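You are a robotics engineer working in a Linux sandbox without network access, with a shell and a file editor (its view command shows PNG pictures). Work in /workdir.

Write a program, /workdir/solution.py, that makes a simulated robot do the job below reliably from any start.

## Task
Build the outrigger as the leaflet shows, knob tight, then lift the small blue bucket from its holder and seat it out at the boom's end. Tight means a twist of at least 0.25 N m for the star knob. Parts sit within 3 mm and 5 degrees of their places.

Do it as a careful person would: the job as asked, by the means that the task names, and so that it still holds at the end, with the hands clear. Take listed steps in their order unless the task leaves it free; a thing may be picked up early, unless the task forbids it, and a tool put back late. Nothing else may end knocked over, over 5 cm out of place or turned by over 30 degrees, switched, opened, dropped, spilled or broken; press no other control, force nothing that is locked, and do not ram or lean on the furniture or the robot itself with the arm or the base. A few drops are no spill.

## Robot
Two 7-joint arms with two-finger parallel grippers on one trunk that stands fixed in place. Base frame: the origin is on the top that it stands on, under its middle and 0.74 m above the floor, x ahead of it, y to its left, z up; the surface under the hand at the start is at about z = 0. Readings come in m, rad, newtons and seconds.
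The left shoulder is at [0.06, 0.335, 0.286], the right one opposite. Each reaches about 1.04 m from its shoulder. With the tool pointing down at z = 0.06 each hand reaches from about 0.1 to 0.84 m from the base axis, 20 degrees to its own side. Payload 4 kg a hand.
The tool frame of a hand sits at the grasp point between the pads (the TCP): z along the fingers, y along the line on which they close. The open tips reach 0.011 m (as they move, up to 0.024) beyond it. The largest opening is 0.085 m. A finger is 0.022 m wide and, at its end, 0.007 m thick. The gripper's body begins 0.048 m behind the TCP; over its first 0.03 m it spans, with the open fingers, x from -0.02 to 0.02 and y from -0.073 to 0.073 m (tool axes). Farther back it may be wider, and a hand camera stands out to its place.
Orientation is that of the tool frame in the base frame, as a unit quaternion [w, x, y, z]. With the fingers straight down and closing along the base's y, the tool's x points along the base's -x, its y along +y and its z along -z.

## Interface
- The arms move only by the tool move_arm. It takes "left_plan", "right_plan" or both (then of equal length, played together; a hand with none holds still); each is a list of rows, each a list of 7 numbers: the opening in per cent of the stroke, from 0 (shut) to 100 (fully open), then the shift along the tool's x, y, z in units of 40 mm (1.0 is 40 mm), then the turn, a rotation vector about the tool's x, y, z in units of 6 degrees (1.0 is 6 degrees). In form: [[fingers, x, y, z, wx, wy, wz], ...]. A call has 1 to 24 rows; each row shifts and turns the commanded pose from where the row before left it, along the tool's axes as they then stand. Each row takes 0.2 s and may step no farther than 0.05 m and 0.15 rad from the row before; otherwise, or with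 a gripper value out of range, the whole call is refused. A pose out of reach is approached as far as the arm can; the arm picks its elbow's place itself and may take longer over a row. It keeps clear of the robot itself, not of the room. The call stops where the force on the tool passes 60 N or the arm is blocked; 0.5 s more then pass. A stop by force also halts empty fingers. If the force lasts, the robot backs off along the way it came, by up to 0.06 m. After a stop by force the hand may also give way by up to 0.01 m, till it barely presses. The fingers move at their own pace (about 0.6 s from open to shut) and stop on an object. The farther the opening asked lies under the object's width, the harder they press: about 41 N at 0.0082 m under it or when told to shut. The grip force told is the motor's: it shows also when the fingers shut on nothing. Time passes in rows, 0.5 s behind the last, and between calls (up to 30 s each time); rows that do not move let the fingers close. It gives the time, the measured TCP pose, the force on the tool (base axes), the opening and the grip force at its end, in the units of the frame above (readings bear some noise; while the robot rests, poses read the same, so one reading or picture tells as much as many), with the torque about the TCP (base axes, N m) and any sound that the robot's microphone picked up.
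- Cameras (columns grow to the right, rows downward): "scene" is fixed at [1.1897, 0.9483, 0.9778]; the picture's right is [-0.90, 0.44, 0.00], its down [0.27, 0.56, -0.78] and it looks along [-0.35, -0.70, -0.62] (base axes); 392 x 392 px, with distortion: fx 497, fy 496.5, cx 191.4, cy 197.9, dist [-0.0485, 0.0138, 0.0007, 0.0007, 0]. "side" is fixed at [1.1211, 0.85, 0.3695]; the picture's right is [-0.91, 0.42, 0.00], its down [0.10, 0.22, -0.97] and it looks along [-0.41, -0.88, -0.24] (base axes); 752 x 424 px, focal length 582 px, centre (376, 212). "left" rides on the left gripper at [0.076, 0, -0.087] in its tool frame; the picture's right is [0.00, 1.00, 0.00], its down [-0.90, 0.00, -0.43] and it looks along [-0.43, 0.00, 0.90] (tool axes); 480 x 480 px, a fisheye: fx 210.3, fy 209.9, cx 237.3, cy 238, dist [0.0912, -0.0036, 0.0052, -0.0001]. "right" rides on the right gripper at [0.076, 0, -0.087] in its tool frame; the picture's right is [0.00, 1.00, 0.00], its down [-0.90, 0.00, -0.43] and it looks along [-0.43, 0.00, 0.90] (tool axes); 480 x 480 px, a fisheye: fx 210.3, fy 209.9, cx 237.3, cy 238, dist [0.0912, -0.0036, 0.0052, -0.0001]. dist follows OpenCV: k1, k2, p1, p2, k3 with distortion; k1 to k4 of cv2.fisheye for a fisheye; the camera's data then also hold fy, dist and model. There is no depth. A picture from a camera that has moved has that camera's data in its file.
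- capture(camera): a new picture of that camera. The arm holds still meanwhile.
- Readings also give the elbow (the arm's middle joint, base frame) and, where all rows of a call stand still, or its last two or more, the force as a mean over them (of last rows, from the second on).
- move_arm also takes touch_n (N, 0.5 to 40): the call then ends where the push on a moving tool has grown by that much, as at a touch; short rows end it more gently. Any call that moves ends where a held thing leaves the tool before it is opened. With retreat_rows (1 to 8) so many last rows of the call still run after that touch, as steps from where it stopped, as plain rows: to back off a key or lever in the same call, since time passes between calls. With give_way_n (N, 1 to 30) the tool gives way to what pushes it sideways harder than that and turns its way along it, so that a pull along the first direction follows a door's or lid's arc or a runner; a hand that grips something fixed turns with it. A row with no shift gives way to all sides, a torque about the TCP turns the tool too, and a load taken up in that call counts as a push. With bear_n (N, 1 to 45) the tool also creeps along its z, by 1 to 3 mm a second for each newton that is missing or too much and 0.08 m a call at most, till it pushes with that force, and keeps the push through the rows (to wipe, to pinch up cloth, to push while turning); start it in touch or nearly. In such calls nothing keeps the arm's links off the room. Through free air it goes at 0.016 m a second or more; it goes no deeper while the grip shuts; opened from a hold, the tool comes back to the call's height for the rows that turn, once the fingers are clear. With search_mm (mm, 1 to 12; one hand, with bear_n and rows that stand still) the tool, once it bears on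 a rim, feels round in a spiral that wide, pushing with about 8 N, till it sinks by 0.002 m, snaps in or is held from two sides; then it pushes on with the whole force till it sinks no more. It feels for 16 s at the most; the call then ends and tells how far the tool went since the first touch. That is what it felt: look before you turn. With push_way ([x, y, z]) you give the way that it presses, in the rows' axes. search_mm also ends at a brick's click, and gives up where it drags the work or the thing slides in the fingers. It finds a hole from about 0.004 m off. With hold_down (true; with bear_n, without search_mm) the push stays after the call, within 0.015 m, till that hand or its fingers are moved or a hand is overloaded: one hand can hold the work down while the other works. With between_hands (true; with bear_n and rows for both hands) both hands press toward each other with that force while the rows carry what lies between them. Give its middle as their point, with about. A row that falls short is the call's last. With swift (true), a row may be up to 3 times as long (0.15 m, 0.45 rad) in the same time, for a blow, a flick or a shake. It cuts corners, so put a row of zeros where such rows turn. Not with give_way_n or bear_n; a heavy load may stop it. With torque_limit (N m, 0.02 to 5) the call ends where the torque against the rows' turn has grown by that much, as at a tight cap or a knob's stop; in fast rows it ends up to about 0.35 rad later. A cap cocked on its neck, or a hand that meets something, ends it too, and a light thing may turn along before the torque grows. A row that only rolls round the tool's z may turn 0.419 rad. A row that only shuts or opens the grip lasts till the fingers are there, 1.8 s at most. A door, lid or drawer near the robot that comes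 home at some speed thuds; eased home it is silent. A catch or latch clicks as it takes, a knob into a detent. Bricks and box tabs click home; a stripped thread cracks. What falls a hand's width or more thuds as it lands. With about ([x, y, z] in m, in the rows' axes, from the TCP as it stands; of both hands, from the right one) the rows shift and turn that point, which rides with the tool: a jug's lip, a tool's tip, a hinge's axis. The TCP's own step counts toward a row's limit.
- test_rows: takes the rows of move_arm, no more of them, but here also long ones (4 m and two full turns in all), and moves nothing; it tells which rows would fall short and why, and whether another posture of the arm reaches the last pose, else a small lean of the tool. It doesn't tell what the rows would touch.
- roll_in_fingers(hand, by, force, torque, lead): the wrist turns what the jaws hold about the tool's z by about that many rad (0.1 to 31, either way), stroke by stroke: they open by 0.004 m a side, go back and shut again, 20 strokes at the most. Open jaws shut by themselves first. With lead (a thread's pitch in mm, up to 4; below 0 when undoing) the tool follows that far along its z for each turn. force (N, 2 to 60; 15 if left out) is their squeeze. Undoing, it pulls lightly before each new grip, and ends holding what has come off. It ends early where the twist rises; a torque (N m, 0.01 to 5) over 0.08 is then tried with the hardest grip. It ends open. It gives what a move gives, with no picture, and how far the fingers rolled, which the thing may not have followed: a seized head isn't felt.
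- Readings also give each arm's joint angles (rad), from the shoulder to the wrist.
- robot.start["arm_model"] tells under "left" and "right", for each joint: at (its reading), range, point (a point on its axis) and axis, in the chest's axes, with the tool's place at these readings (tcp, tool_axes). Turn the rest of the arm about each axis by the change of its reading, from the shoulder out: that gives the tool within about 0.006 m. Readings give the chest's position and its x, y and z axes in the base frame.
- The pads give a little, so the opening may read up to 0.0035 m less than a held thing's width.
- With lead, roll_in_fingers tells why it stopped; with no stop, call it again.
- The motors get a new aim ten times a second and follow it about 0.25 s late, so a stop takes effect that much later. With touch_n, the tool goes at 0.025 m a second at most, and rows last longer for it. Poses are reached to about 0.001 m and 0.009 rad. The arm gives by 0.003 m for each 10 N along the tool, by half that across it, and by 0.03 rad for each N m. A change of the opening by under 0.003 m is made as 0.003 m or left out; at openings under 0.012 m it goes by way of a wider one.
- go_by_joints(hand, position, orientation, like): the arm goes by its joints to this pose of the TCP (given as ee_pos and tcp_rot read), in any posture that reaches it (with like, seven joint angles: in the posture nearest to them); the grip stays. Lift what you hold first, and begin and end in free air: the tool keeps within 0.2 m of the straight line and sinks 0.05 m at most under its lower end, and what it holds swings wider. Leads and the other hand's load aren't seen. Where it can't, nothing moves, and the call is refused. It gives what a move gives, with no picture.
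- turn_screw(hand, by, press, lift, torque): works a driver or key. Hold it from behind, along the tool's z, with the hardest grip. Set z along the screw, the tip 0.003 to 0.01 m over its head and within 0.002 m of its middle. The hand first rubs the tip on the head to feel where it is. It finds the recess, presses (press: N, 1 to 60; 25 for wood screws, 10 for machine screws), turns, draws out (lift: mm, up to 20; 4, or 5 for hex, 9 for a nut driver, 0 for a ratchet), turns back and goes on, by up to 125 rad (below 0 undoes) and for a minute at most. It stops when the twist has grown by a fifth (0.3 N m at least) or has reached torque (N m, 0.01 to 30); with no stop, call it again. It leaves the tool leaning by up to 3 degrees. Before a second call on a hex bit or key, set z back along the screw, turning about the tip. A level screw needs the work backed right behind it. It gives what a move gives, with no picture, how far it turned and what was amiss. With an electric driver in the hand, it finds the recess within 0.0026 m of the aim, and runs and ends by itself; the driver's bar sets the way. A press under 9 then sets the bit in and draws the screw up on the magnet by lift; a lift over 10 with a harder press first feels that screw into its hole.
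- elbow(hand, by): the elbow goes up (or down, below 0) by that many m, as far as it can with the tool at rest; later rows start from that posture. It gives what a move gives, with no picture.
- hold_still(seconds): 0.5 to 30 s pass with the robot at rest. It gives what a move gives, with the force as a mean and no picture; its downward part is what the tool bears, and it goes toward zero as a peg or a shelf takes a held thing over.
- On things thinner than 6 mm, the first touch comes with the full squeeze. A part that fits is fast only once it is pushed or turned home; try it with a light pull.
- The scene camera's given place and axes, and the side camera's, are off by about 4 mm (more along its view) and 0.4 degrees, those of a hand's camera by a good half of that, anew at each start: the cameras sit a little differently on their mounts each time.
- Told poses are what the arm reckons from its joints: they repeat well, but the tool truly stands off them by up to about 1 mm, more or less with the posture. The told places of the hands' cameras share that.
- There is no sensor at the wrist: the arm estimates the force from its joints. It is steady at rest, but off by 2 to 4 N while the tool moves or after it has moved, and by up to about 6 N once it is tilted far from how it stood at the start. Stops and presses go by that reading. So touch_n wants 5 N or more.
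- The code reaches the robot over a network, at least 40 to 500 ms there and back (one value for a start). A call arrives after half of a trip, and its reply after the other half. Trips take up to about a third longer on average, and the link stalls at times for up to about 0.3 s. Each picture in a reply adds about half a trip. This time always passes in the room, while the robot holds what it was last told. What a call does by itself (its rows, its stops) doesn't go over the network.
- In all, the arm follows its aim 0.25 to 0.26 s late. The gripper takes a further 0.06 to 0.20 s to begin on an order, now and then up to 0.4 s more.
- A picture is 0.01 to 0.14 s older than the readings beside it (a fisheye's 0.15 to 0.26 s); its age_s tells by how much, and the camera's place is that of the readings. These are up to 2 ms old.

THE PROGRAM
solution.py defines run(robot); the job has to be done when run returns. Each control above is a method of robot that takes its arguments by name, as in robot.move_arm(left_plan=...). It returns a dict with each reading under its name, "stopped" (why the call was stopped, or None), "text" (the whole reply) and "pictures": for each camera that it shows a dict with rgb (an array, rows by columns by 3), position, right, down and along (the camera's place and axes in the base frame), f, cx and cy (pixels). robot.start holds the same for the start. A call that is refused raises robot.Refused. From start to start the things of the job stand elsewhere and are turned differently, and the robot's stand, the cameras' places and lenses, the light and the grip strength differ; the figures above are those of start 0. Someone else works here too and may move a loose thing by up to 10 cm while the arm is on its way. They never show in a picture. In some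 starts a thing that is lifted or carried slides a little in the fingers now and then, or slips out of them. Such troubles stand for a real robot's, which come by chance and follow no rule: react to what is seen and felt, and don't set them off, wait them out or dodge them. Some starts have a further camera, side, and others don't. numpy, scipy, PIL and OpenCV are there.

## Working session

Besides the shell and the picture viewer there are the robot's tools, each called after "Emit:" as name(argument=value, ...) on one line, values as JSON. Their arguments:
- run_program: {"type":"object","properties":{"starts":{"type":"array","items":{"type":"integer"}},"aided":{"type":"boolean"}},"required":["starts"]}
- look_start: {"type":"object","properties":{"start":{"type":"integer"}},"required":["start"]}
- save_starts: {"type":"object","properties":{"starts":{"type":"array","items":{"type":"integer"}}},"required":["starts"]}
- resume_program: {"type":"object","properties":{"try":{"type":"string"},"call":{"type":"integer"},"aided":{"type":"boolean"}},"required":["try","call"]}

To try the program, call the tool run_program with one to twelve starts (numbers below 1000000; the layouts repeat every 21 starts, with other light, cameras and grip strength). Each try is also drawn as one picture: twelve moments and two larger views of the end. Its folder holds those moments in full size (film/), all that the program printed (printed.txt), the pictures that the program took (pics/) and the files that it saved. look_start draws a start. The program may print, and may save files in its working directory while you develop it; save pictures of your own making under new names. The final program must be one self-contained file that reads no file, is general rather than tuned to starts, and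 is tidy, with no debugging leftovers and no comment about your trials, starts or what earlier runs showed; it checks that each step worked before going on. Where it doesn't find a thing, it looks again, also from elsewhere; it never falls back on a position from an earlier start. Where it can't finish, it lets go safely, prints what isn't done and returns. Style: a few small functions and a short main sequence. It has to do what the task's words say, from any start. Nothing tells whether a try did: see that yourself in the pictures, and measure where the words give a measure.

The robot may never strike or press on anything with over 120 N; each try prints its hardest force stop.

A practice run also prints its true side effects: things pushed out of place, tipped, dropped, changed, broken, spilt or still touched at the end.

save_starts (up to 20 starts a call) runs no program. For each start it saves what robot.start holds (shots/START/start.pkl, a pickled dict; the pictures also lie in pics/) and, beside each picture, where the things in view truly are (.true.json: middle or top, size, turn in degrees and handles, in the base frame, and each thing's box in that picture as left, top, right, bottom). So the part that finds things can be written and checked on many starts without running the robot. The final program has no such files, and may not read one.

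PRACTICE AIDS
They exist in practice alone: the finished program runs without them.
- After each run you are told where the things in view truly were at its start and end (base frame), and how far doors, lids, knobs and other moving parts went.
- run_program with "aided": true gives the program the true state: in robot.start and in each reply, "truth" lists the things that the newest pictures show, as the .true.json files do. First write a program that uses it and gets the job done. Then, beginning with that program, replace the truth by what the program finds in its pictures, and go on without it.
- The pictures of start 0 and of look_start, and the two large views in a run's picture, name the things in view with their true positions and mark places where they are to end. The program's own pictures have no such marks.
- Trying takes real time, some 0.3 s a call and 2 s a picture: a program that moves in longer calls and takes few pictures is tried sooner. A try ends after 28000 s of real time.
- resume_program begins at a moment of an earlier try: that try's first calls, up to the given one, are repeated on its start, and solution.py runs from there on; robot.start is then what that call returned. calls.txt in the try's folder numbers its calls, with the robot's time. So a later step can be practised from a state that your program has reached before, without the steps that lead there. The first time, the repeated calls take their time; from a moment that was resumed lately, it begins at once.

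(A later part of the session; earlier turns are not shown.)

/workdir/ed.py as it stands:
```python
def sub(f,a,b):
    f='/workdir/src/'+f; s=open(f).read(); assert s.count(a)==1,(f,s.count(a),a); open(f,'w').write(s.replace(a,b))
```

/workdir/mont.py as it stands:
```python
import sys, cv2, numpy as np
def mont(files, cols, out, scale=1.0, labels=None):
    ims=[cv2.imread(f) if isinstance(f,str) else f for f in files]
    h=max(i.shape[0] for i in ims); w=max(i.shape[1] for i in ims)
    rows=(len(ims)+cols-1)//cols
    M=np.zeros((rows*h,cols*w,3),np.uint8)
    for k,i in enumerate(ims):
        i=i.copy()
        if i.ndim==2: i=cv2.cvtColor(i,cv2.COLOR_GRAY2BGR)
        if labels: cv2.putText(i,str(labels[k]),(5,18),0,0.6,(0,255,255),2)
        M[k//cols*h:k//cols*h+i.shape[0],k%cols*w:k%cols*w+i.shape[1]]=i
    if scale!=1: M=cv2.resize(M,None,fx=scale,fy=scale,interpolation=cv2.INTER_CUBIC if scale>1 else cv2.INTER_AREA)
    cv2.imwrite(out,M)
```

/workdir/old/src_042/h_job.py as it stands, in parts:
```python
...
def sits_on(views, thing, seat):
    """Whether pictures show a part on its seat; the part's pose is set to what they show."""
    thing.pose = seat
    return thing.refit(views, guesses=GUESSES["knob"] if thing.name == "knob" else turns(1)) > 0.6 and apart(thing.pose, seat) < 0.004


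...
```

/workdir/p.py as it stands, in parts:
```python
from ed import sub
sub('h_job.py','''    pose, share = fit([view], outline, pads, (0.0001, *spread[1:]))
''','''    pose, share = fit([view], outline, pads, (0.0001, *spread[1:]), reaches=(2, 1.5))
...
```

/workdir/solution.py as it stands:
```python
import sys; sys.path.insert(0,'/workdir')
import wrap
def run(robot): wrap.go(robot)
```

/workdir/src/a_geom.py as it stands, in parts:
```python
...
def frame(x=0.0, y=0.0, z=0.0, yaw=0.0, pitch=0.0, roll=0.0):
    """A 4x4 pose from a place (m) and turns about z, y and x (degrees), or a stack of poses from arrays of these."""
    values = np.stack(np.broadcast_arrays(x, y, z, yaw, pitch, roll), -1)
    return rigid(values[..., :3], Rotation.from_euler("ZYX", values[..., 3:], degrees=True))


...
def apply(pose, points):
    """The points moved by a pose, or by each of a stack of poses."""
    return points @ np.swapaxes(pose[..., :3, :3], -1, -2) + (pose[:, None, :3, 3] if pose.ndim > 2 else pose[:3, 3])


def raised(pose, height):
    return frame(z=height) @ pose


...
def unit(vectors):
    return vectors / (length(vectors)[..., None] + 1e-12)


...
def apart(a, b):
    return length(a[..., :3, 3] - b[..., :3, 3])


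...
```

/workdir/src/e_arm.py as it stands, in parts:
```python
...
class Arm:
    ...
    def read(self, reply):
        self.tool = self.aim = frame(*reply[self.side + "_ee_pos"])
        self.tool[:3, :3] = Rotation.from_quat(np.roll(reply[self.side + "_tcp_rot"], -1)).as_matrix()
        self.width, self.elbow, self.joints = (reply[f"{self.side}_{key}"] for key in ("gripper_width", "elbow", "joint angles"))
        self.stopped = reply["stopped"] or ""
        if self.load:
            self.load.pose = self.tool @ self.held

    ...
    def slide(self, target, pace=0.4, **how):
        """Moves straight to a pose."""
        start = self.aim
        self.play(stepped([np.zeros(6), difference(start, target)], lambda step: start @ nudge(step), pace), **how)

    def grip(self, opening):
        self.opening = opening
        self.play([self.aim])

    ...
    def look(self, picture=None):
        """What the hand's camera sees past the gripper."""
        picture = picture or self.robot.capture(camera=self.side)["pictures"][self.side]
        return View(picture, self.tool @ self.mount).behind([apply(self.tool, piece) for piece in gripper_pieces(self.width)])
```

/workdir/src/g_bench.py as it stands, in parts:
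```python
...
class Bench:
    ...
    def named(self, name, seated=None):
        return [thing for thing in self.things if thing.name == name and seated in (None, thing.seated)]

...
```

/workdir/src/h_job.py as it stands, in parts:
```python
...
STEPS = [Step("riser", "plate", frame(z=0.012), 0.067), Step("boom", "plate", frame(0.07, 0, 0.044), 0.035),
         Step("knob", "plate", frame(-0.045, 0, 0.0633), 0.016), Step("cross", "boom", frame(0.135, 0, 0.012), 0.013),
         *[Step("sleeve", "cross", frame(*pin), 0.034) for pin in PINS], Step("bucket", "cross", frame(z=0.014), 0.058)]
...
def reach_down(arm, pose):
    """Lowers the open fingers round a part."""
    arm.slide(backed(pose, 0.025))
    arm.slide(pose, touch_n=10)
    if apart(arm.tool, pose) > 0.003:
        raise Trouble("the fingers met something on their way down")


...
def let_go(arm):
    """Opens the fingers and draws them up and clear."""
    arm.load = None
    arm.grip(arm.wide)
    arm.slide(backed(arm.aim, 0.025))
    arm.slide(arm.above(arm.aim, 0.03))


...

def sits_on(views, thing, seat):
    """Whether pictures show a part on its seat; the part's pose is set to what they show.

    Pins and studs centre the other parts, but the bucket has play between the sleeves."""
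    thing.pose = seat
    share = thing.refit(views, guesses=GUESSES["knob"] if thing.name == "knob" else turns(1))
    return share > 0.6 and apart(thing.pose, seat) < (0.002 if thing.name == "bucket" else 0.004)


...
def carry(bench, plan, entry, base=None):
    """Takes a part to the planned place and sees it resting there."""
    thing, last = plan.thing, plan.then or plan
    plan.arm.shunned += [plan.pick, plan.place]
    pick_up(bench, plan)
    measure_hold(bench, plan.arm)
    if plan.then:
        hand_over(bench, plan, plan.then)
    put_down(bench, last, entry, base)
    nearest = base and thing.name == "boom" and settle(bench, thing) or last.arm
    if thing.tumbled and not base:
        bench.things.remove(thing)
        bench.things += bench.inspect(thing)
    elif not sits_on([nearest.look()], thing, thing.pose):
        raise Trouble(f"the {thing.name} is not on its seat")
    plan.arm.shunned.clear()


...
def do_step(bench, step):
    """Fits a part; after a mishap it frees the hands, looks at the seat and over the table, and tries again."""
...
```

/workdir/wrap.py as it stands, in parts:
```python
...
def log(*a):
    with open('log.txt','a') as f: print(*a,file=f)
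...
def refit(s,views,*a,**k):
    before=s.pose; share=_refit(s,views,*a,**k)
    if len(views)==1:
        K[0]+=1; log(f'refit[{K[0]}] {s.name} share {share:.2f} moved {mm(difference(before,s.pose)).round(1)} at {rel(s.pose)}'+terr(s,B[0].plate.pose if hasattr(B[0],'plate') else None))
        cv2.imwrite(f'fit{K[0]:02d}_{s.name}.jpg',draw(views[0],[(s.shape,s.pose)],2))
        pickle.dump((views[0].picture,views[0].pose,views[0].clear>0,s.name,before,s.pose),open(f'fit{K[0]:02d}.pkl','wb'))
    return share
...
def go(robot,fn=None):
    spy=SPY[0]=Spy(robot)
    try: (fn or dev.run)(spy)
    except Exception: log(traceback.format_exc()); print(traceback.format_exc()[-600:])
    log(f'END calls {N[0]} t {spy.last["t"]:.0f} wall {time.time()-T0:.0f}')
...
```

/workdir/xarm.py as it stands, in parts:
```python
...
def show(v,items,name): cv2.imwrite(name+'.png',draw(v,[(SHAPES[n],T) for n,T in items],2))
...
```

Emit:
run_program(starts=[4001,4005,4006,4014,3002,4038,4043,3042,3044,3040,3022,3009], aided=true)

```text
start 4001: the program ran to its end; ended at 973 s after 285 calls; force stops 0; side effects: none; picture: runs/049_start4001/film.png
truly, at the start (base frame, m): riser block middle [0.597, -0.015, 0.016], turned 142.0 degrees; boom middle [0.65, 0.03, 0.013], turned 133.0 degrees; carrier cross middle [0.153, 0.177, 0.024], turned -72.0 degrees; small bucket middle [0.694, -0.273, 0.082], turned 153.0 degrees; guide sleeve middle [0.372, 0.047, 0.029], turned -164.0 degrees; guide sleeve middle [0.256, 0.345, 0.029], turned -46.0 degrees; guide sleeve middle [0.48, 0.078, 0.029], turned 2.0 degrees; guide sleeve middle [0.49, 0.155, 0.029], turned 102.0 degrees; star knob middle [0.808, -0.141, 0.009], turned -111.0 degrees; outrigger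 leaflet middle [0.315, -0.277, 0.133], turned 140.0 degrees; peg strip middle [0.368, 0.311, 0.013], turned 135.0 degrees
truly, at the end (base frame, m): riser block middle [0.513, -0.081, 0.028], turned 135.0 degrees; boom middle [0.463, -0.032, 0.056], turned 135.0 degrees; carrier cross middle [0.368, 0.063, 0.08], turned 135.0 degrees; small bucket middle [0.368, 0.064, 0.138], turned 135.0 degrees; guide sleeve middle [0.42, 0.011, 0.099], turned 143.0 degrees; guide sleeve middle [0.421, 0.115, 0.099], turned -88.0 degrees; guide sleeve middle [0.316, 0.116, 0.099], turned -3.0 degrees; guide sleeve middle [0.316, 0.012, 0.099], turned 106.0 degrees; star knob middle [0.544, -0.113, 0.065], turned -149.0 degrees; small bucket handle middle [0.406, 0.102, 0.165], turned to -25.0 degrees (shut -25.0, open 205.0); outrigger leaflet middle [0.315, -0.277, 0.133], turned 140.0 degrees; peg strip middle [0.368, 0.311, 0.013], turned 135.0 degrees
truly, parts that move: small bucket handle turns from -25 (shut) to 205 (open) degrees: -25 at the start, -25 to -25 on the way, -25 at the end; light switch rocker turns from -7 (shut) to 7 (open) degrees: 7 at the start, 7 to 7 on the way, 7 at the end
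Looking again: the held thing left the tool.
Looking again: the held thing left the tool.
The outrigger is built, the knob is tight and the bucket is seated.

start 4005: the program ran to its end; ended at 940 s after 280 calls; force stops 0; side effects: none; picture: runs/049_start4005/film.png
truly, at the start (base frame, m): riser block middle [0.544, -0.163, 0.016], turned -92.0 degrees; boom middle [0.396, -0.378, 0.013], turned 1.0 degrees; carrier cross middle [0.837, -0.115, 0.024], turned 97.0 degrees; small bucket middle [0.107, -0.181, 0.082], turned 2.0 degrees; guide sleeve middle [0.679, -0.21, 0.029], turned 170.0 degrees; guide sleeve middle [0.436, -0.259, 0.029], turned -32.0 degrees; guide sleeve middle [0.671, -0.123, 0.029], turned 82.0 degrees; guide sleeve middle [0.721, -0.388, 0.029], turned -156.0 degrees; star knob middle [0.366, -0.234, 0.009], turned 156.0 degrees; outrigger leaflet middle [0.466, 0.098, 0.133], turned 16.0 degrees; small bucket handle middle [0.109, -0.235, 0.109], turned to -25.0 degrees (shut -25.0, open 205.0); small bucket holder middle [0.107, -0.181, 0.03], turned 2.0 degrees
truly, at the end (base frame, m): riser block middle [0.331, -0.156, 0.028], turned 0.0 degrees; boom middle [0.4, -0.155, 0.056], turned 0.0 degrees; carrier cross middle [0.535, -0.155, 0.08], turned 90.0 degrees; small bucket middle [0.534, -0.155, 0.138], turned -2.0 degrees; guide sleeve middle [0.535, -0.081, 0.099], turned -168.0 degrees; guide sleeve middle [0.534, -0.229, 0.099], turned -31.0 degrees; guide sleeve middle [0.609, -0.155, 0.099], turned 81.0 degrees; guide sleeve middle [0.461, -0.154, 0.099], turned -127.0 degrees; star knob middle [0.285, -0.155, 0.065], turned 132.0 degrees; small bucket handle middle [0.532,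 -0.209, 0.165], turned to -25.0 degrees (shut -25.0, open 205.0); outrigger leaflet middle [0.466, 0.098, 0.133], turned 16.0 degrees; peg strip middle [0.71, -0.33, 0.013], turned 0.0 degrees
truly, parts that move: small bucket handle turns from -25 (shut) to 205 (open) degrees: -25 at the start, -25 to -25 on the way, -25 at the end; light switch rocker turns from -7 (shut) to 7 (open) degrees: 7 at the start, 7 to 7 on the way, 7 at the end
Looking again: the held thing left the tool.
Looking again: the cross is not where it was.
The outrigger is built, the knob is tight and the bucket is seated.

start 4006: the program ran to its end; ended at 905 s after 309 calls; force stops 0; side effects: none; picture: runs/049_start4006/film.png
truly, at the start (base frame, m): riser block middle [0.595, -0.013, 0.016], turned 132.0 degrees; boom middle [0.577, 0.108, 0.013], turned 134.0 degrees; carrier cross middle [0.337, 0.133, 0.024], turned -126.0 degrees; small bucket middle [0.7, -0.266, 0.082], turned 125.0 degrees; guide sleeve middle [0.436, 0.058, 0.029], turned 69.0 degrees; guide sleeve middle [0.551, -0.075, 0.041], turned 133.0 degrees; guide sleeve middle [0.494, 0.058, 0.029], turned 35.0 degrees; guide sleeve middle [0.525, 0.243, 0.029], turned -140.0 degrees; star knob middle [0.754, -0.016, 0.009], turned -17.0 degrees; outrigger leaflet middle [0.255, -0.158, 0.133], turned 132.0 degrees; peg strip middle [0.368, 0.311, 0.013], turned 135.0 degrees; small bucket handle middle [0.745, -0.235, 0.109], turned to -25.0 degrees (shut -25.0, open 205.0); small bucket holder middle [0.7, -0.266, 0.03], turned 125.0 degrees
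truly, at the end (base frame, m): riser block middle [0.513, -0.081, 0.028], turned 135.0 degrees; boom middle [0.463, -0.032, 0.056], turned 135.0 degrees; carrier cross middle [0.368, 0.063, 0.08], turned -135.0 degrees; small bucket middle [0.368, 0.064, 0.138], turned 136.0 degrees; guide sleeve middle [0.421, 0.011, 0.099], turned 50.0 degrees; guide sleeve middle [0.316, 0.01, 0.099], turned 136.0 degrees; guide sleeve middle [0.316, 0.115, 0.099], turned 20.0 degrees; guide sleeve middle [0.421, 0.116, 0.099], turned -165.0 degrees; star knob middle [0.544, -0.113, 0.065], turned -48.0 degrees; small bucket handle middle [0.406, 0.103, 0.165], turned to -25.0 degrees (shut -25.0, open 205.0); outrigger leaflet middle [0.255, -0.158, 0.133], turned 132.0 degrees; peg strip middle [0.368, 0.311, 0.013], turned 135.0 degrees
truly, parts that move: small bucket handle turns from -25 (shut) to 205 (open) degrees: -25 at the start, -25 to -25 on the way, -25 at the end; light switch rocker turns from -7 (shut) to 7 (open) degrees: 7 at the start, 7 to 7 on the way, 7 at the end
Looking again: the riser is not where it was.
Looking again: the held thing left the tool.
The outrigger is built, the knob is tight and the bucket is seated.

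start 4014: the program ran to its end; ended at 898 s after 274 calls; force stops 0; side effects: none; picture: runs/049_start4014/film.png
truly, at the start (base frame, m): riser block middle [0.697, -0.186, 0.016], turned 89.0 degrees; boom middle [0.805, -0.271, 0.013], turned -90.0 degrees; carrier cross middle [0.53, 0.248, 0.024], turned 109.0 degrees; small bucket middle [0.557, -0.474, 0.082], turned 87.0 degrees; guide sleeve middle [0.753, -0.27, 0.029], turned 175.0 degrees; guide sleeve middle [0.763, 0.174, 0.039], turned -42.0 degrees; guide sleeve middle [0.705, 0.296, 0.029], turned -45.0 degrees; guide sleeve middle [0.603, 0.081, 0.029], turned -117.0 degrees; star knob middle [0.787, -0.514, 0.009], turned 133.0 degrees; outrigger leaflet middle [0.34, -0.253, 0.133], turned 88.0 degrees; small bucket handle middle [0.611, -0.477, 0.109], turned to -25.0 degrees (shut -25.0, open 205.0); small bucket holder middle [0.557, -0.474, 0.03], turned 87.0 degrees; calculator middle [0.31, 0.35, 0.01], turned 104.0 degrees
truly, at the end (base frame, m): riser block middle [0.605, -0.22, 0.028], turned 90.0 degrees; boom middle [0.605, -0.149, 0.056], turned 90.0 degrees; carrier cross middle [0.605, -0.015, 0.08], turned 90.0 degrees; small bucket middle [0.606, -0.016, 0.138], turned 90.0 degrees; guide sleeve middle [0.605, -0.089, 0.099], turned -174.0 degrees; guide sleeve middle [0.531, -0.014, 0.099], turned -73.0 degrees; guide sleeve middle [0.606, 0.06, 0.099], turned -76.0 degrees; guide sleeve middle [0.68, -0.015, 0.099], turned -135.0 degrees; star knob middle [0.605, -0.265, 0.065], turned 131.0 degrees; small bucket handle middle [0.66, -0.016, 0.165], turned to -25.0 degrees (shut -25.0, open 205.0); outrigger leaflet middle [0.34, -0.253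, 0.133], turned 88.0 degrees; peg strip middle [0.773, 0.102, 0.013], turned 115.0 degrees; calculator middle [0.31, 0.35, 0.01], turned 104.0 degrees
truly, parts that move: small bucket handle turns from -25 (shut) to 205 (open) degrees: -25 at the start, -25 to -25 on the way, -25 at the end; light switch rocker turns from -7 (shut) to 7 (open) degrees: 7 at the start, 7 to 7 on the way, 7 at the end
Looking again: the boom is not in the fingers.
Looking again: the fingers missed the knob.
The outrigger is built, the knob is tight and the bucket is seated.

start 3002: the program ran to its end; ended at 766 s after 237 calls; force stops 0; side effects: none; picture: runs/049_start3002/film.png
truly, at the start (base frame, m): riser block middle [0.584, -0.025, 0.016], turned 2.0 degrees; boom middle [0.81, -0.165, 0.013], turned 96.0 degrees; carrier cross middle [0.485, 0.165, 0.024], turned -91.0 degrees; small bucket middle [0.613, -0.504, 0.082], turned 115.0 degrees; guide sleeve middle [0.543, -0.076, 0.029], turned 45.0 degrees; guide sleeve middle [0.699, 0.277, 0.029], turned 85.0 degrees; guide sleeve middle [0.612, 0.078, 0.029], turned 139.0 degrees; guide sleeve middle [0.714, 0.108, 0.029], turned 136.0 degrees; star knob middle [0.738, -0.131, 0.009], turned 98.0 degrees; outrigger leaflet middle [0.328, -0.224, 0.133], turned 77.0 degrees; calculator middle [0.31, 0.35, 0.01], turned 104.0 degrees; peg strip middle [0.78, 0.16, 0.013], turned 90.0 degrees
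truly, at the end (base frame, m): riser block middle [0.605, -0.219, 0.028], turned 90.0 degrees; boom middle [0.605, -0.151, 0.056], turned 90.0 degrees; carrier cross middle [0.605, -0.016, 0.08], turned -90.0 degrees; small bucket middle [0.606, -0.016, 0.138], turned 91.0 degrees; guide sleeve middle [0.605, 0.058, 0.099], turned 54.0 degrees; guide sleeve middle [0.531, -0.016, 0.099], turned 71.0 degrees; guide sleeve middle [0.606, -0.09, 0.099], turned 140.0 degrees; guide sleeve middle [0.679, -0.015, 0.099], turned 125.0 degrees; star knob middle [0.605, -0.265, 0.065], turned 52.0 degrees; small bucket handle middle [0.66, -0.015, 0.165], turned to -25.0 degrees (shut -25.0, open 205.0); outrigger leaflet middle [0.328, -0.224, 0.133], turned 77.0 degrees; peg strip middle [0.78, 0.16, 0.013], turned 90.0 degrees
truly, parts that move: small bucket handle turns from -25 (shut) to 205 (open) degrees: -25 at the start, -25 to -25 on the way, -25 at the end; light switch rocker turns from -7 (shut) to 7 (open) degrees: 7 at the start, 7 to 7 on the way, 7 at the end
The outrigger is built, the knob is tight and the bucket is seated.

start 4038: the program ran to its end; ended at 1138 s after 361 calls; force stops 0; side effects: none; picture: runs/049_start4038/film.png
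truly, at the start (base frame, m): riser block middle [0.732, -0.142, 0.016], turned 71.0 degrees; boom middle [0.817, -0.232, 0.013], turned 91.0 degrees; carrier cross middle [0.601, 0.186, 0.024], turned 51.0 degrees; small bucket middle [0.677, -0.428, 0.082], turned 92.0 degrees; guide sleeve middle [0.676, -0.262, 0.008], turned 63.0 degrees; guide sleeve middle [0.548, -0.037, 0.029], turned -43.0 degrees; guide sleeve middle [0.762, 0.26, 0.039], turned -37.0 degrees; guide sleeve middle [0.727, 0.349, 0.029], turned 134.0 degrees; star knob middle [0.834, -0.527, 0.009], turned 153.0 degrees; outrigger leaflet middle [0.408, -0.222, 0.133], turned 89.0 degrees; small bucket handle middle [0.732, -0.426, 0.109], turned to -25.0 degrees (shut -25.0, open 205.0); small bucket holder middle [0.677, -0.428, 0.03], turned 92.0 degrees; calculator middle [0.31, 0.35, 0.01], turned 104.0 degrees
truly, at the end (base frame, m): riser block middle [0.605, -0.219, 0.028], turned 90.0 degrees; boom middle [0.605, -0.15, 0.056], turned 90.0 degrees; carrier cross middle [0.605, -0.015, 0.08], turned 91.0 degrees; small bucket middle [0.608, -0.016, 0.138], turned 89.0 degrees; guide sleeve middle [0.679, -0.013, 0.099], turned 49.0 degrees; guide sleeve middle [0.604, 0.059, 0.099], turned -26.0 degrees; guide sleeve middle [0.531, -0.016, 0.099], turned -121.0 degrees; guide sleeve middle [0.607, -0.089, 0.099], turned 145.0 degrees; star knob middle [0.605, -0.265, 0.065], turned 141.0 degrees; small bucket handle middle [0.662, -0.016, 0.165], turned to -25.0 degrees (shut -25.0, open 205.0); outrigger leaflet middle [0.408, -0.222, 0.133], turned 89.0 degrees; peg strip middle [0.771, 0.167, 0.013], turned 84.0 degrees
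truly, parts that move: small bucket handle turns from -25 (shut) to 205 (open) degrees: -25 at the start, -25 to -25 on the way, -25 at the end; light switch rocker turns from -7 (shut) to 7 (open) degrees: 7 at the start, 7 to 7 on the way, 7 at the end
Looking again: the knob is not in the fingers.
Looking again: the held thing left the tool.
Looking again: the held thing left the tool.
Looking again: there is no clear way for the left arm.
The outrigger is built, the knob is tight and the bucket is seated.

start 4043: the program ran to its end; ended at 772 s after 240 calls; force stops 0; side effects: none; picture: runs/049_start4043/film.png
truly, at the start (base frame, m): riser block middle [0.597, -0.015, 0.016], turned 142.0 degrees; boom middle [0.65, 0.03, 0.013], turned 133.0 degrees; carrier cross middle [0.153, 0.177, 0.024], turned -72.0 degrees; small bucket middle [0.694, -0.273, 0.082], turned 153.0 degrees; guide sleeve middle [0.372, 0.047, 0.029], turned -164.0 degrees; guide sleeve middle [0.256, 0.345, 0.029], turned -46.0 degrees; guide sleeve middle [0.48, 0.078, 0.029], turned 2.0 degrees; guide sleeve middle [0.49, 0.155, 0.029], turned 102.0 degrees; star knob middle [0.808, -0.141, 0.009], turned -111.0 degrees; outrigger leaflet middle [0.315, -0.277, 0.133], turned 140.0 degrees; peg strip middle [0.368, 0.311, 0.013], turned 135.0 degrees; small bucket handle middle [0.719, -0.224, 0.109], turned to -25.0 degrees (shut -25.0, open 205.0); small bucket holder middle [0.694, -0.273, 0.03], turned 153.0 degrees
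truly, at the end (base frame, m): riser block middle [0.513, -0.081, 0.028], turned 134.0 degrees; boom middle [0.464, -0.032, 0.056], turned 135.0 degrees; carrier cross middle [0.368, 0.063, 0.08], turned 135.0 degrees; small bucket middle [0.37, 0.064, 0.138], turned 135.0 degrees; guide sleeve middle [0.42, 0.116, 0.099], turned 155.0 degrees; guide sleeve middle [0.315, 0.115, 0.099], turned -101.0 degrees; guide sleeve middle [0.421, 0.011, 0.099], turned -12.0 degrees; guide sleeve middle [0.317, 0.011, 0.099], turned 109.0 degrees; star knob middle [0.544, -0.113, 0.065], turned -150.0 degrees; small bucket handle middle [0.408, 0.102, 0.165], turned to -25.0 degrees (shut -25.0, open 205.0); outrigger leaflet middle [0.315, -0.277, 0.133], turned 140.0 degrees; peg strip middle [0.368, 0.311, 0.013], turned 135.0 degrees
truly, parts that move: small bucket handle turns from -25 (shut) to 205 (open) degrees: -25 at the start, -25 to -25 on the way, -25 at the end; light switch rocker turns from -7 (shut) to 7 (open) degrees: 7 at the start, 7 to 7 on the way, 7 at the end
Looking again: the cross is not where it was.
The outrigger is built, the knob is tight and the bucket is seated.

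start 3042: the program ran to its end; ended at 672 s after 224 calls; force stops 0; side effects: none; picture: runs/049_start3042/film.png
truly, at the start (base frame, m): riser block middle [0.707, -0.232, 0.016], turned 94.0 degrees; boom middle [0.82, -0.14, 0.013], turned 91.0 degrees; carrier cross middle [0.62, 0.27, 0.024], turned -131.0 degrees; small bucket middle [0.557, -0.485, 0.082], turned 103.0 degrees; guide sleeve middle [0.597, -0.207, 0.041], turned -93.0 degrees; guide sleeve middle [0.792, 0.324, 0.029], turned 103.0 degrees; guide sleeve middle [0.629, -0.003, 0.029], turned 154.0 degrees; guide sleeve middle [0.757, -0.025, 0.029], turned 5.0 degrees; star knob middle [0.764, -0.444, 0.009], turned -125.0 degrees; outrigger leaflet middle [0.428, -0.144, 0.133], turned 82.0 degrees; small bucket handle middle [0.61, -0.473, 0.109], turned to -25.0 degrees (shut -25.0, open 205.0); peg strip middle [0.78, 0.16, 0.013], turned 90.0 degrees; small bucket holder middle [0.557, -0.485, 0.03], turned 103.0 degrees
truly, at the end (base frame, m): riser block middle [0.605, -0.22, 0.028], turned 90.0 degrees; boom middle [0.606, -0.15, 0.056], turned 90.0 degrees; carrier cross middle [0.606, -0.015, 0.08], turned -90.0 degrees; small bucket middle [0.606, -0.016, 0.138], turned 90.0 degrees; guide sleeve middle [0.532, -0.015, 0.099], turned -133.0 degrees; guide sleeve middle [0.605, -0.089, 0.099], turned 63.0 degrees; guide sleeve middle [0.606, 0.058, 0.099], turned 142.0 degrees; guide sleeve middle [0.68, -0.016, 0.099], turned 4.0 degrees; star knob middle [0.605, -0.265, 0.065], turned -139.0 degrees; small bucket handle middle [0.661, -0.016, 0.165], turned to -25.0 degrees (shut -25.0, open 205.0); outrigger leaflet middle [0.428, -0.144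, 0.133], turned 82.0 degrees; peg strip middle [0.78, 0.16, 0.013], turned 90.0 degrees
truly, parts that move: small bucket handle turns from -25 (shut) to 205 (open) degrees: -25 at the start, -25 to -25 on the way, -25 at the end; light switch rocker turns from -7 (shut) to 7 (open) degrees: 7 at the start, 7 to 7 on the way, 7 at the end
The outrigger is built, the knob is tight and the bucket is seated.

start 3044: the program ran to its end; ended at 1001 s after 352 calls; force stops 0; side effects: none; picture: runs/049_start3044/film.png
truly, at the start (base frame, m): riser block middle [0.584, -0.025, 0.016], turned 2.0 degrees; boom middle [0.81, -0.165, 0.013], turned 96.0 degrees; carrier cross middle [0.485, 0.165, 0.024], turned -91.0 degrees; small bucket middle [0.613, -0.504, 0.082], turned 115.0 degrees; guide sleeve middle [0.543, -0.076, 0.029], turned 45.0 degrees; guide sleeve middle [0.699, 0.277, 0.029], turned 85.0 degrees; guide sleeve middle [0.612, 0.078, 0.029], turned 139.0 degrees; guide sleeve middle [0.714, 0.108, 0.029], turned 136.0 degrees; star knob middle [0.738, -0.131, 0.009], turned 98.0 degrees; outrigger leaflet middle [0.328, -0.224, 0.133], turned 77.0 degrees; calculator middle [0.31, 0.35, 0.01], turned 104.0 degrees; small bucket handle middle [0.662, -0.48, 0.109], turned to -25.0 degrees (shut -25.0, open 205.0)
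truly, at the end (base frame, m): riser block middle [0.605, -0.219, 0.028], turned 89.0 degrees; boom middle [0.605, -0.149, 0.056], turned 89.0 degrees; carrier cross middle [0.607, -0.015, 0.08], turned -90.0 degrees; small bucket middle [0.607, -0.014, 0.138], turned 90.0 degrees; guide sleeve middle [0.681, -0.014, 0.099], turned 55.0 degrees; guide sleeve middle [0.607, 0.06, 0.099], turned 64.0 degrees; guide sleeve middle [0.533, -0.014, 0.099], turned 171.0 degrees; guide sleeve middle [0.607, -0.089, 0.099], turned 103.0 degrees; star knob middle [0.605, -0.265, 0.065], turned 50.0 degrees; small bucket handle middle [0.661, -0.015, 0.165], turned to -25.0 degrees (shut -25.0, open 205.0); outrigger leaflet middle [0.328, -0.224, 0.133], turned 77.0 degrees; peg strip middle [0.78, 0.16, 0.013], turned 90.0 degrees; small bucket holder middle [0.612, -0.504, 0.03], turned 115.0 degrees
truly, parts that move: small bucket handle turns from -25 (shut) to 205 (open) degrees: -25 at the start, -25 to -25 on the way, -25 at the end; light switch rocker turns from -7 (shut) to 7 (open) degrees: 7 at the start, 7 to 7 on the way, 7 at the end
Looking again: the boom is not in the fingers.
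Looking again: the boom is not where it was.
Looking again: the held thing left the tool.
Looking again: the bucket is not on its seat.
The outrigger is built, the knob is tight and the bucket is seated.

start 3040: the program ran to its end; ended at 1013 s after 336 calls; force stops 0; side effects: none; picture: runs/049_start3040/film.png
truly, at the start (base frame, m): riser block middle [0.595, -0.013, 0.016], turned 132.0 degrees; boom middle [0.577, 0.108, 0.013], turned 134.0 degrees; carrier cross middle [0.337, 0.133, 0.024], turned -126.0 degrees; small bucket middle [0.7, -0.266, 0.082], turned 125.0 degrees; guide sleeve middle [0.436, 0.058, 0.029], turned 69.0 degrees; guide sleeve middle [0.551, -0.075, 0.041], turned 133.0 degrees; guide sleeve middle [0.494, 0.058, 0.029], turned 35.0 degrees; guide sleeve middle [0.525, 0.243, 0.029], turned -140.0 degrees; star knob middle [0.754, -0.016, 0.009], turned -17.0 degrees; small bucket handle middle [0.745, -0.235, 0.109], turned to -25.0 degrees (shut -25.0, open 205.0); outrigger leaflet middle [0.255, -0.158, 0.133], turned 132.0 degrees; small bucket holder middle [0.7, -0.266, 0.03], turned 125.0 degrees; peg strip middle [0.368, 0.311, 0.013], turned 135.0 degrees
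truly, at the end (base frame, m): riser block middle [0.513, -0.081, 0.028], turned 135.0 degrees; boom middle [0.464, -0.032, 0.056], turned 135.0 degrees; carrier cross middle [0.368, 0.063, 0.08], turned -135.0 degrees; small bucket middle [0.368, 0.063, 0.138], turned 135.0 degrees; guide sleeve middle [0.316, 0.116, 0.099], turned 32.0 degrees; guide sleeve middle [0.316, 0.011, 0.099], turned 131.0 degrees; guide sleeve middle [0.421, 0.115, 0.099], turned 51.0 degrees; guide sleeve middle [0.421, 0.011, 0.099], turned -134.0 degrees; star knob middle [0.544, -0.113, 0.065], turned -61.0 degrees; small bucket handle middle [0.407, 0.101, 0.165], turned to -25.0 degrees (shut -25.0, open 205.0); outrigger leaflet middle [0.255, -0.158, 0.133], turned 132.0 degrees; peg strip middle [0.368, 0.311, 0.013], turned 135.0 degrees
truly, parts that move: small bucket handle turns from -25 (shut) to 205 (open) degrees: -25 at the start, -25 to -25 on the way, -25 at the end; light switch rocker turns from -7 (shut) to 7 (open) degrees: 7 at the start, 7 to 7 on the way, 7 at the end
Looking again: the cross is not where it was.
Looking again: the held thing left the tool.
Looking again: the held thing left the tool.
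The outrigger is built, the knob is tight and the bucket is seated.

start 3022: the program ran to its end; ended at 798 s after 220 calls; force stops 0; side effects: none; picture: runs/049_start3022/film.png
truly, at the start (base frame, m): riser block middle [0.574, -0.051, 0.016], turned 133.0 degrees; boom middle [0.518, 0.106, 0.013], turned 136.0 degrees; carrier cross middle [0.222, 0.166, 0.024], turned -112.0 degrees; small bucket middle [0.576, -0.348, 0.082], turned 115.0 degrees; guide sleeve middle [0.367, 0.061, 0.029], turned -124.0 degrees; guide sleeve middle [0.325, 0.373, 0.029], turned 145.0 degrees; guide sleeve middle [0.362, 0.318, 0.029], turned 171.0 degrees; guide sleeve middle [0.098, 0.235, 0.029], turned 136.0 degrees; star knob middle [0.72, -0.065, 0.009], turned 164.0 degrees; outrigger leaflet middle [0.221, -0.192, 0.133], turned 142.0 degrees; peg strip middle [0.297, 0.311, 0.013], turned 135.0 degrees; small bucket handle middle [0.626, -0.325, 0.109], turned to -25.0 degrees (shut -25.0, open 205.0); small bucket holder middle [0.576, -0.348, 0.03], turned 115.0 degrees
truly, at the end (base frame, m): riser block middle [0.442, -0.082, 0.028], turned 135.0 degrees; boom middle [0.392, -0.032, 0.056], turned 135.0 degrees; carrier cross middle [0.297, 0.064, 0.08], turned -134.0 degrees; small bucket middle [0.296, 0.063, 0.138], turned 133.0 degrees; guide sleeve middle [0.245, 0.011, 0.099], turned -108.0 degrees; guide sleeve middle [0.244, 0.115, 0.099], turned 91.0 degrees; guide sleeve middle [0.348, 0.117, 0.099], turned 165.0 degrees; guide sleeve middle [0.35, 0.012, 0.099], turned -40.0 degrees; star knob middle [0.474, -0.113, 0.065], turned 141.0 degrees; small bucket handle middle [0.335, 0.1, 0.165], turned to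 -25.0 degrees (shut -25.0, open 205.0); outrigger leaflet middle [0.221, -0.192, 0.133], turned 142.0 degrees; mug middle [0.544, -0.601, 0.048], turned -25.0 degrees; small bucket holder middle [0.576, -0.348, 0.03], turned 115.0 degrees
truly, parts that move: small bucket handle turns from -25 (shut) to 205 (open) degrees: -25 at the start, -25 to -25 on the way, -25 at the end
Looking again: the bucket is not on its seat.
The outrigger is built, the knob is tight and the bucket is seated.

start 3009: the program ran to its end; ended at 857 s after 294 calls; force stops 0; side effects: none; picture: runs/049_start3009/film.png
truly, at the start (base frame, m): riser block middle [0.732, -0.142, 0.016], turned 71.0 degrees; boom middle [0.817, -0.232, 0.013], turned 91.0 degrees; carrier cross middle [0.601, 0.186, 0.024], turned 51.0 degrees; small bucket middle [0.677, -0.428, 0.082], turned 92.0 degrees; guide sleeve middle [0.676, -0.262, 0.008], turned 63.0 degrees; guide sleeve middle [0.548, -0.037, 0.029], turned -43.0 degrees; guide sleeve middle [0.762, 0.26, 0.039], turned -37.0 degrees; guide sleeve middle [0.727, 0.349, 0.029], turned 134.0 degrees; star knob middle [0.834, -0.527, 0.009], turned 153.0 degrees; outrigger leaflet middle [0.408, -0.222, 0.133], turned 89.0 degrees; small bucket handle middle [0.732, -0.426, 0.109], turned to -25.0 degrees (shut -25.0, open 205.0); small bucket holder middle [0.677, -0.428, 0.03], turned 92.0 degrees; calculator middle [0.31, 0.35, 0.01], turned 104.0 degrees
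truly, at the end (base frame, m): riser block middle [0.605, -0.219, 0.028], turned 90.0 degrees; boom middle [0.605, -0.15, 0.056], turned 90.0 degrees; carrier cross middle [0.606, -0.015, 0.08], turned 90.0 degrees; small bucket middle [0.607, -0.015, 0.138], turned 86.0 degrees; guide sleeve middle [0.68, -0.016, 0.099], turned 7.0 degrees; guide sleeve middle [0.607, 0.059, 0.099], turned -45.0 degrees; guide sleeve middle [0.606, -0.089, 0.099], turned -77.0 degrees; guide sleeve middle [0.532, -0.015, 0.099], turned 97.0 degrees; star knob middle [0.605, -0.265, 0.065], turned 131.0 degrees; small bucket handle middle [0.661, -0.019, 0.165], turned to -25.0 degrees (shut -25.0, open 205.0); outrigger leaflet middle [0.408, -0.222, 0.133], turned 89.0 degrees; small bucket holder middle [0.677, -0.428, 0.03], turned 92.0 degrees; peg strip middle [0.771, 0.167, 0.013], turned 84.0 degrees
truly, parts that move: small bucket handle turns from -25 (shut) to 205 (open) degrees: -25 at the start, -25 to -25 on the way, -25 at the end; light switch rocker turns from -7 (shut) to 7 (open) degrees: 7 at the start, 7 to 7 on the way, 7 at the end
Looking again: the held thing left the tool.
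Looking again: the bucket is not on its seat.
The outrigger is built, the knob is tight and the bucket is seated.
```

```bash
cd /workdir; for s in 4038 4043 3022; do echo == $s; awk '/plan_step bucket/{f=1} f' runs/049_start$s/log.txt | grep -vE "^survey" | grep -E "hold|refit|TROUBLE|touch_n|DONE|plan_step" | sed 's/move_arm//; s/  */ /g' | cut -c1-165 | tail -13; done; sed -n '/"bucket": Shape/,/^ *"holder"/p' src/b_shapes.py; grep -n "rim" src/b_shapes.py
```

```text
== 4038
plan_step bucket right cost 0.4 pick [-15.9 0.53 0.15 -51.24 0. 8.5 ] place [ 32.4 0.51 0.2 -102.43 -0. 8.5 ] [0.1s]
refit[70] bucket share 0.95 moved [ 0. -0.3 -0. -0. 0. 0.3] at [-208.3 -72. 14. 0. -0. 3.1] ERR [-0. -0.4 -0. ]
 #349 t1112 {'right_plan': 7, 'touch_n': 10} p[ 609.9 -457. 145.4] F[-0.3 -0.1 0.9] w43.2 
hold[71] bucket moved [ 0.3 1.5 -1. 0.7 0.3 0.6] w 8.8 ERR [-0.4 -0.5 0.6]
hold[72] bucket moved [-1.2 0.4 4. 0.2 0.7 -0.1] w 8.8 ERR [ 0. 0.2 -0.4]
refit[73] cross share 0.52 moved [ 0.1 -2.4 0. -0. 0. 0.4] at [204.5 -0.8 56. 0. 0. 0.3] ERR [-0.1 -1.5 -0. ]
 #356 t1127 {'right_plan': 7, 'touch_n': 12} p[537.4 -40.6 261.1] F[ 0.2 -0.1 -0.8] w8.8 
 #357 t1131 {'right_plan': 10, 'touch_n': 8} p[537.4 -41.1 196.4] F[-0.9 -0.9 1.7] w8.5 
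refit[74] bucket share 0.89 moved [-0.5 -1. 0. 0. -0. 0.2] at [204.1 -1.9 70. 0. -0. 0.6] ERR [ 0.5 0.5 -0. ]
fit_part === bucket DONE [204.1 -1.9 70. 0. -0. 0.6] [41.8s]
== 4043
plan_step bucket right cost 0.2 pick [ -4.98 0.58 0.15 -21.02 -0. 8.5 ] place [ 54.09 0.38 0.2 -99.01 0. 8.5 ] [0.0s]
refit[49] bucket share 0.93 moved [-0.2 -1.4 0. 0. 0. -0.2] at [-264.5 7.1 14. 0. 0. 18.7] ERR [-0.2 -1.3 0. ]
 #228 t748 {'right_plan': 7, 'touch_n': 10} p[ 662.8 -337.7 145.2] F[-1.2 0.8 -0.1] w42.9 
hold[50] bucket moved [-0.2 0.3 0.1 0.2 -0.1 -0.3] w 8.8 ERR [-0.6 -0.8 0.5]
hold[51] bucket moved [ 0.1 0.4 0.1 0.2 -0. 0.1] w 8.8 ERR [ 0.3 -1.4 0.3]
refit[52] cross share 0.64 moved [-0.4 -0.4 0. 0. -0. 0.1] at [204.6 -1.4 56. -0. -0. 90.3] ERR [ 0.9 -2.1 -0. ]
 #235 t762 {'right_plan': 7, 'touch_n': 12} p[317.1 12.8 265.2] F[-0.5 1. -0.6] w8.8 
 #236 t766 {'right_plan': 10, 'touch_n': 8} p[317.4 12.9 200.3] F[-1.1 0.2 3.5] w8.8 
refit[53] bucket share 0.94 moved [-0.6 -1.5 0. -0. -0. 0.1] at [204. -2.9 70. -0. -0. 0.2] ERR [ 1. -1.5 -0. ]
fit_part === bucket DONE [204. -2.9 70. -0. -0. 0.2] [33.5s]
== 3022
plan_step bucket right cost 0.3 pick [ -9.99 0.42 0.15 -52.83 -0. 8.5 ] place [ 63.89 0.34 0.2 -108.98 0. 8.5 ] [0.0s]
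refit[41] bucket share 0.88 moved [ 0.1 1. -0. -0. -0. 0.4] at [-283. 93.9 14. 0. 0. -17.3] ERR [ 1. 1. -0.]
 #187 t700 {'right_plan': 7, 'touch_n': 10} p[ 509.3 -382.5 144.5] F[ 0. 0. -1.] w42.4 
hold[42] bucket moved [ 2. 1.3 -2.1 0.7 -0.1 0.2] w 9.7 ERR [ 0.8 0.5 -0.7]
hold[43] bucket moved [-0.2 0.1 -0.3 0. 0.1 0.1] w 9.7 ERR [ 0.2 0.8 -1.2]
refit[44] cross share 0.73 moved [ 0.3 0.7 0. -0. -0. 0.5] at [205.4 1.2 56. 0. -0. -89.2] ERR [ 0.7 1.5 -0. ]
 #194 t717 {'right_plan': 7, 'touch_n': 12} p[244.4 9.2 266.2] F[ 0. -0.1 -0.5] w9.7 
 #195 t721 {'right_plan': 10, 'touch_n': 8} p[244.9 9.3 202.4] F[ 0.4 0.4 -1.7] w9.7 
refit[45] bucket share 0.93 moved [-1.1 1.7 -0. 0. -0. 0.1] at [204.4 2.9 70. 0. -0. 0.6] ERR [-0.4 1.8 -0. ]
fit_part TROUBLE the bucket is not on its seat
refit[46] bucket share 1.00 moved [-0.9 -0.4 0. 0. 0. -0. ] at [204.3 2.4 70. 0. -0. -89.7] ERR [-0.4 1.3 -0. ]
        "bucket": Shape([post(0, 0, 0.064, 0, 0.05), post(0, 0, 0.071, 0.05, 0.095), post(0, 0, 0.08, 0.095, 0.136)]
                        + [post(x, y, 0.007, z - 0.006, z + 0.006) for x, y, z in HANDLE[:181:18]],
                        [((circle(0, 0, 0.078, 0.1355, 96), circle(0, 0, 0.08, 0.133, 96)), BLUE)]),
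        "holder": Shape([block(0, 0, 0.17, 0.17, 0, 0.014), post(0, 0, 0.07, 0, 0.059)]
25:def rims(solid, margin=0.0, step=0.003):
49:    """The outline of a solid with these two rims, as short segments."""
63:    Each edge is a flat loop or a pair of rims, with a tint: the mix of red, green, blue and redness
68:        self.hulls = [np.vstack(rims(solid, step=0.012)) for solid in solids]
122:                       [(rims(PLATE)[0], PALE), (rims(LABEL)[0], YELLOW)]),
128:        "sleeve": Shape([SLEEVE], [(rims(SLEEVE), DARK)] + holes([0], 0.0036, 0.058)),
134:        "strip": Shape([STRIP, block(0, 0, 0.16, 0.008, 0, 0.026)], [(rims(STRIP)[0], PALE)]),
```

```bash
cd /workdir; cat > t112.py <<'E'
from dev import *
import re
def nums(s): return np.array([float(x) for x in re.findall(r'-?\d+\.?\d*',s)])
rows=[]
for f in sorted(glob.glob('runs/0%s_*/log.txt'%(sys.argv[1] if len(sys.argv)>1 else '4[679]'))):
    L=open(f).read().split('\n'); plate=None
    for i,l in enumerate(L):
        if l.startswith('survey'): plate=nums(l.split('plate')[1])
        if re.match(r'refit\[\d+\] cross',l) and L[i-1].startswith('hold') and 'bucket' in L[i-1]:
            blk=L[i+1:i+12]; low=[b for b in blk if "'touch_n'" in b][:2]; fin=[b for b in blk if re.match(r'refit\[\d+\] bucket',b)][:1]
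            if len(low)<2 or not fin or 'left the tool' in ''.join(blk[:5]): continue
            herr=nums(L[i-1].split('ERR')[1]); cerr=nums(l.split('ERR')[1]); cat=nums(l.split(' at ')[1].split(']')[0]); cmv=nums(l.split('moved')[1].split(']')[0])
            bat=nums(fin[0].split(' at ')[1].split(']')[0]); berr=nums(fin[0].split('ERR')[1])
            p=nums(low[1].split(' p[')[1].split(']')[0]); F=[nums(b.split(' F[')[1].split(']')[0])[2] for b in low]
            T=frame(*plate[:3]/1000,plate[5]); q=apply(inv(T),p/1000)*1000; away=unit(np.r_[(cat-np.r_[q,0,0,0])[:2]]); A=np.array([away,[-away[1],away[0]]])
            true=(bat[:2]-berr[:2])-(cat[:2]-cerr[:2]); meas=bat[:2]-cat[:2]
            w=float(low[1].split(' w')[1].split()[0])
            print(f[5:-8],'true',(A@true).round(1),'meas',(A@meas).round(1),'herr',(A@herr[:2]).round(1),'cerr',(A@cerr[:2]).round(1),'berr',(A@berr[:2]).round(1),'press',round(herr[2]+1,1),'dF',round(F[1]-F[0],1),'w',w,'cshare',l.split()[3])
            rows.append([*(A@true),*(A@meas),herr[2]+1,F[1]-F[0],*(A@(cerr-berr)[:2]),*(A@(herr-berr)[:2]),*(A@cerr[:2]),*(A@berr[:2])])
R=np.array(rows); print('true, meas, press, dF, c-b, h-b, c, b'); print(R.mean(0).round(2)); print(R.std(0).round(2)); print(np.corrcoef(R[:,[2,4,5]].T)[0].round(2), np.polyfit(R[:,4],R[:,2],1))
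E
python3 t112.py | sed 's/  */ /g; s/_start/ /'
```

```text
046 3026 true [-1.4 0. ] meas [-1.7 -0.2] herr [ 0.7 -0. ] cerr [-0.2 0.6] berr [-0.5 0.4] press -0.4 dF 0.3 w 9.7 cshare 0.61
046 3027 true [1.3 0.6] meas [1.2 1.3] herr [-0.4 -0.1] cerr [ 0.1 -0.8] berr [ 0.1 -0.1] press 1.0 dF 2.8 w 9.0 cshare 0.76
046 3031 true [ 0.9 -0.4] meas [ 0.9 -0.4] herr [0.1 0.4] cerr [0.7 1.5] berr [0.6 1.4] press 2.6 dF 2.5 w 9.3 cshare 0.75
046 4046 true [1.4 1.4] meas [1.2 0.8] herr [0.3 0.2] cerr [1. 1.7] berr [0.8 1.1] press 2.4 dF 1.8 w 8.8 cshare 0.79
046 4047 true [-0.8 -0.4] meas [-0.2 -0.3] herr [-0.7 0.6] cerr [-1.2 0.1] berr [-0.6 0.2] press 0.4 dF -1.5 w 8.8 cshare 0.65
046 4048 true [0.6 0.8] meas [ 1.4 -0.3] herr [-0.1 -0.1] cerr [-0.2 0.6] berr [ 0.6 -0.5] press 0.8 dF 1.2 w 8.7 cshare 0.71
047 3014 true [-0. 1.4] meas [0.6 0.9] herr [ 0.2 -0.1] cerr [-0.6 0.5] berr [0. 0.] press 0.1 dF 2.2 w 8.8 cshare 0.81
047 4049 true [0. 0.1] meas [ 0.4 -0.3] herr [ 1.1 -0.9] cerr [ 0.5 -0.2] berr [ 0.9 -0.5] press 1.5 dF 2.9 w 8.7 cshare 0.66
047 4050 true [ 0.9 -0.3] meas [ 0.8 -0.6] herr [-0.4 -0.6] cerr [ 0.2 -0.7] berr [ 0.1 -1. ] press 1.2 dF 0.7 w 8.7 cshare 0.67
047 4051 true [0. 0.] meas [ 0.6 -0.5] herr [ 0.6 -0. ] cerr [-0.2 1.5] berr [0.4 1. ] press 1.2 dF 3.3 w 8.8 cshare 0.76
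049 3002 true [ 0.9 -0. ] meas [ 1.1 -0.5] herr [ 0.2 -0.3] cerr [0.1 1.1] berr [0.3 0.6] press 1.2 dF 1.4 w 8.8 cshare 0.82
049 3009 true [-2.6 -1.3] meas [-2.9 -0.1] herr [ 0.4 -0.3] cerr [ 1.4 -0.4] berr [1.1 0.8] press 1.6 dF 0.8 w 8.8 cshare 0.65
049 3009 true [ 1. -0.] meas [-0.1 0.5] herr [-0.2 0.3] cerr [1. 0.2] berr [-0.1 0.7] press 1.0 dF 3.3 w 10.0 cshare 0.67
049 3022 true [-1.4 0.1] meas [-1.7 -0.9] herr [-0.8 0.2] cerr [-1.5 0.8] berr [-1.8 -0.3] press -0.2 dF -1.2 w 9.7 cshare 0.73
049 3040 true [-0.1 0. ] meas [-0.3 -0.1] herr [ 0.2 -0.1] cerr [-0. -0.1] berr [-0.2 -0.2] press 0.5 dF 1.0 w 8.6 cshare 0.84
049 3042 true [-0.3 -0.9] meas [ 1.2 -0.6] herr [0.1 0.2] cerr [-0.8 0.7] berr [0.7 1. ] press 2.5 dF 5.3 w 8.9 cshare 0.73
049 3044 true [ 2.8 -1.1] meas [ 2.1 -1. ] herr [-0.3 1.5] cerr [0.6 1.5] berr [-0.1 1.6] press 2.5 dF 3.9 w 9.3 cshare 0.51
049 3044 true [0.1 1. ] meas [-0.5 -0.3] herr [ 0.2 -0. ] cerr [0.4 1.3] berr [-0.2 0. ] press 1.1 dF 1.1 w 8.7 cshare 0.73
049 4001 true [0.7 0.6] meas [0.6 0.9] herr [ 0.5 -0.1] cerr [ 0.3 -0.1] berr [0.2 0.2] press 0.5 dF 1.3 w 8.9 cshare 0.77
049 4005 true [ 0.2 -1. ] meas [ 0.1 -1.2] herr [-0.2 0.8] cerr [-0.4 0.7] berr [-0.5 0.5] press 0.3 dF 3.0 w 8.8 cshare 0.75
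049 4006 true [0.6 0.7] meas [0.4 0.8] herr [0.6 0.1] cerr [0.7 0.6] berr [0.5 0.7] press 1.2 dF 0.6 w 8.7 cshare 0.73
049 4014 true [ 0.6 -1.4] meas [ 0.6 -1.3] herr [-0.6 0. ] cerr [-0.4 -0.1] berr [-0.3 0. ] press 1.4 dF 2.8 w 8.8 cshare 0.75
049 4038 true [ 2.5 -2. ] meas [ 0.9 -0.8] herr [-0.2 0.1] cerr [ 1.4 -0.6] berr [-0.3 0.6] press 0.6 dF 2.5 w 8.5 cshare 0.52
049 4043 true [ 2.1 -0.7] meas [ 1.5 -0.6] herr [1.4 0.3] cerr [2.1 0.9] berr [1.5 1. ] press 1.3 dF 4.1 w 8.8 cshare 0.64
true, meas, press, dF, c-b, h-b, c, b
[ 0.42 -0.12 0.34 -0.2 1.1 1.92 0.08 0.09 -0.02 -0.29 0.21 0.47 0.13 0.38]
[1.2 0.87 1.12 0.7 0.81 1.58 0.63 0.62 0.48 0.5 0.82 0.73 0.67 0.64]
[1. 0.47 0.58] [ 0.65 -0.37]
```

```bash
cd /workdir; python3 - <<'E'
from ed import sub
sub('h_job.py','''def sits_on(views, thing, seat):''','''def centre(arm, bucket, grasp):
    """Sets the bucket, which has play between the sleeves, over by as much as pictures show it off its seat."""
    seat = bucket.pose
    for _ in range(3):
        if bucket.refit([arm.look()]) < 0.6 or not 0.001 < apart(bucket.pose, seat) < 0.006:
            break
        reach_down(arm, bucket.pose @ grasp.pose)
        arm.grip(0)
        for pose in (raised(bucket.pose, 0.003), raised(seat, 0.003), seat):
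            arm.slide(pose @ grasp.pose)
        let_go(arm)
    bucket.pose = seat


def sits_on(views, thing, seat):''')
sub('h_job.py','''    """Whether pictures show a part on its seat; the part's pose is set to what they show.

    Pins and studs centre the other parts, but the bucket has play between the sleeves."""''','''    """Whether pictures show a part on its seat; the part's pose is set to what they show."""''')
sub('h_job.py','''    nearest = base and thing.name == "boom"''','''    if base and thing.name == "bucket":
        centre(last.arm, thing, last.grasp)
    nearest = base and thing.name == "boom"''')
E
cat > stub_rep.py <<'E'
import sys; sys.path.insert(0,'/workdir')
import wrap, dev
def job(robot):
    dev.run(robot); b=wrap.B[0]
    for k in range(6):
        for t in b.named('bucket'): t.seated=False
        wrap.log('AGAIN',k); dev.do_step(b,dev.STEPS[-1])
def run(robot): wrap.go(robot,job)
E
cp stub_rep.py solution.py; python3 -c "import dev"
```

```text
(no output)
```

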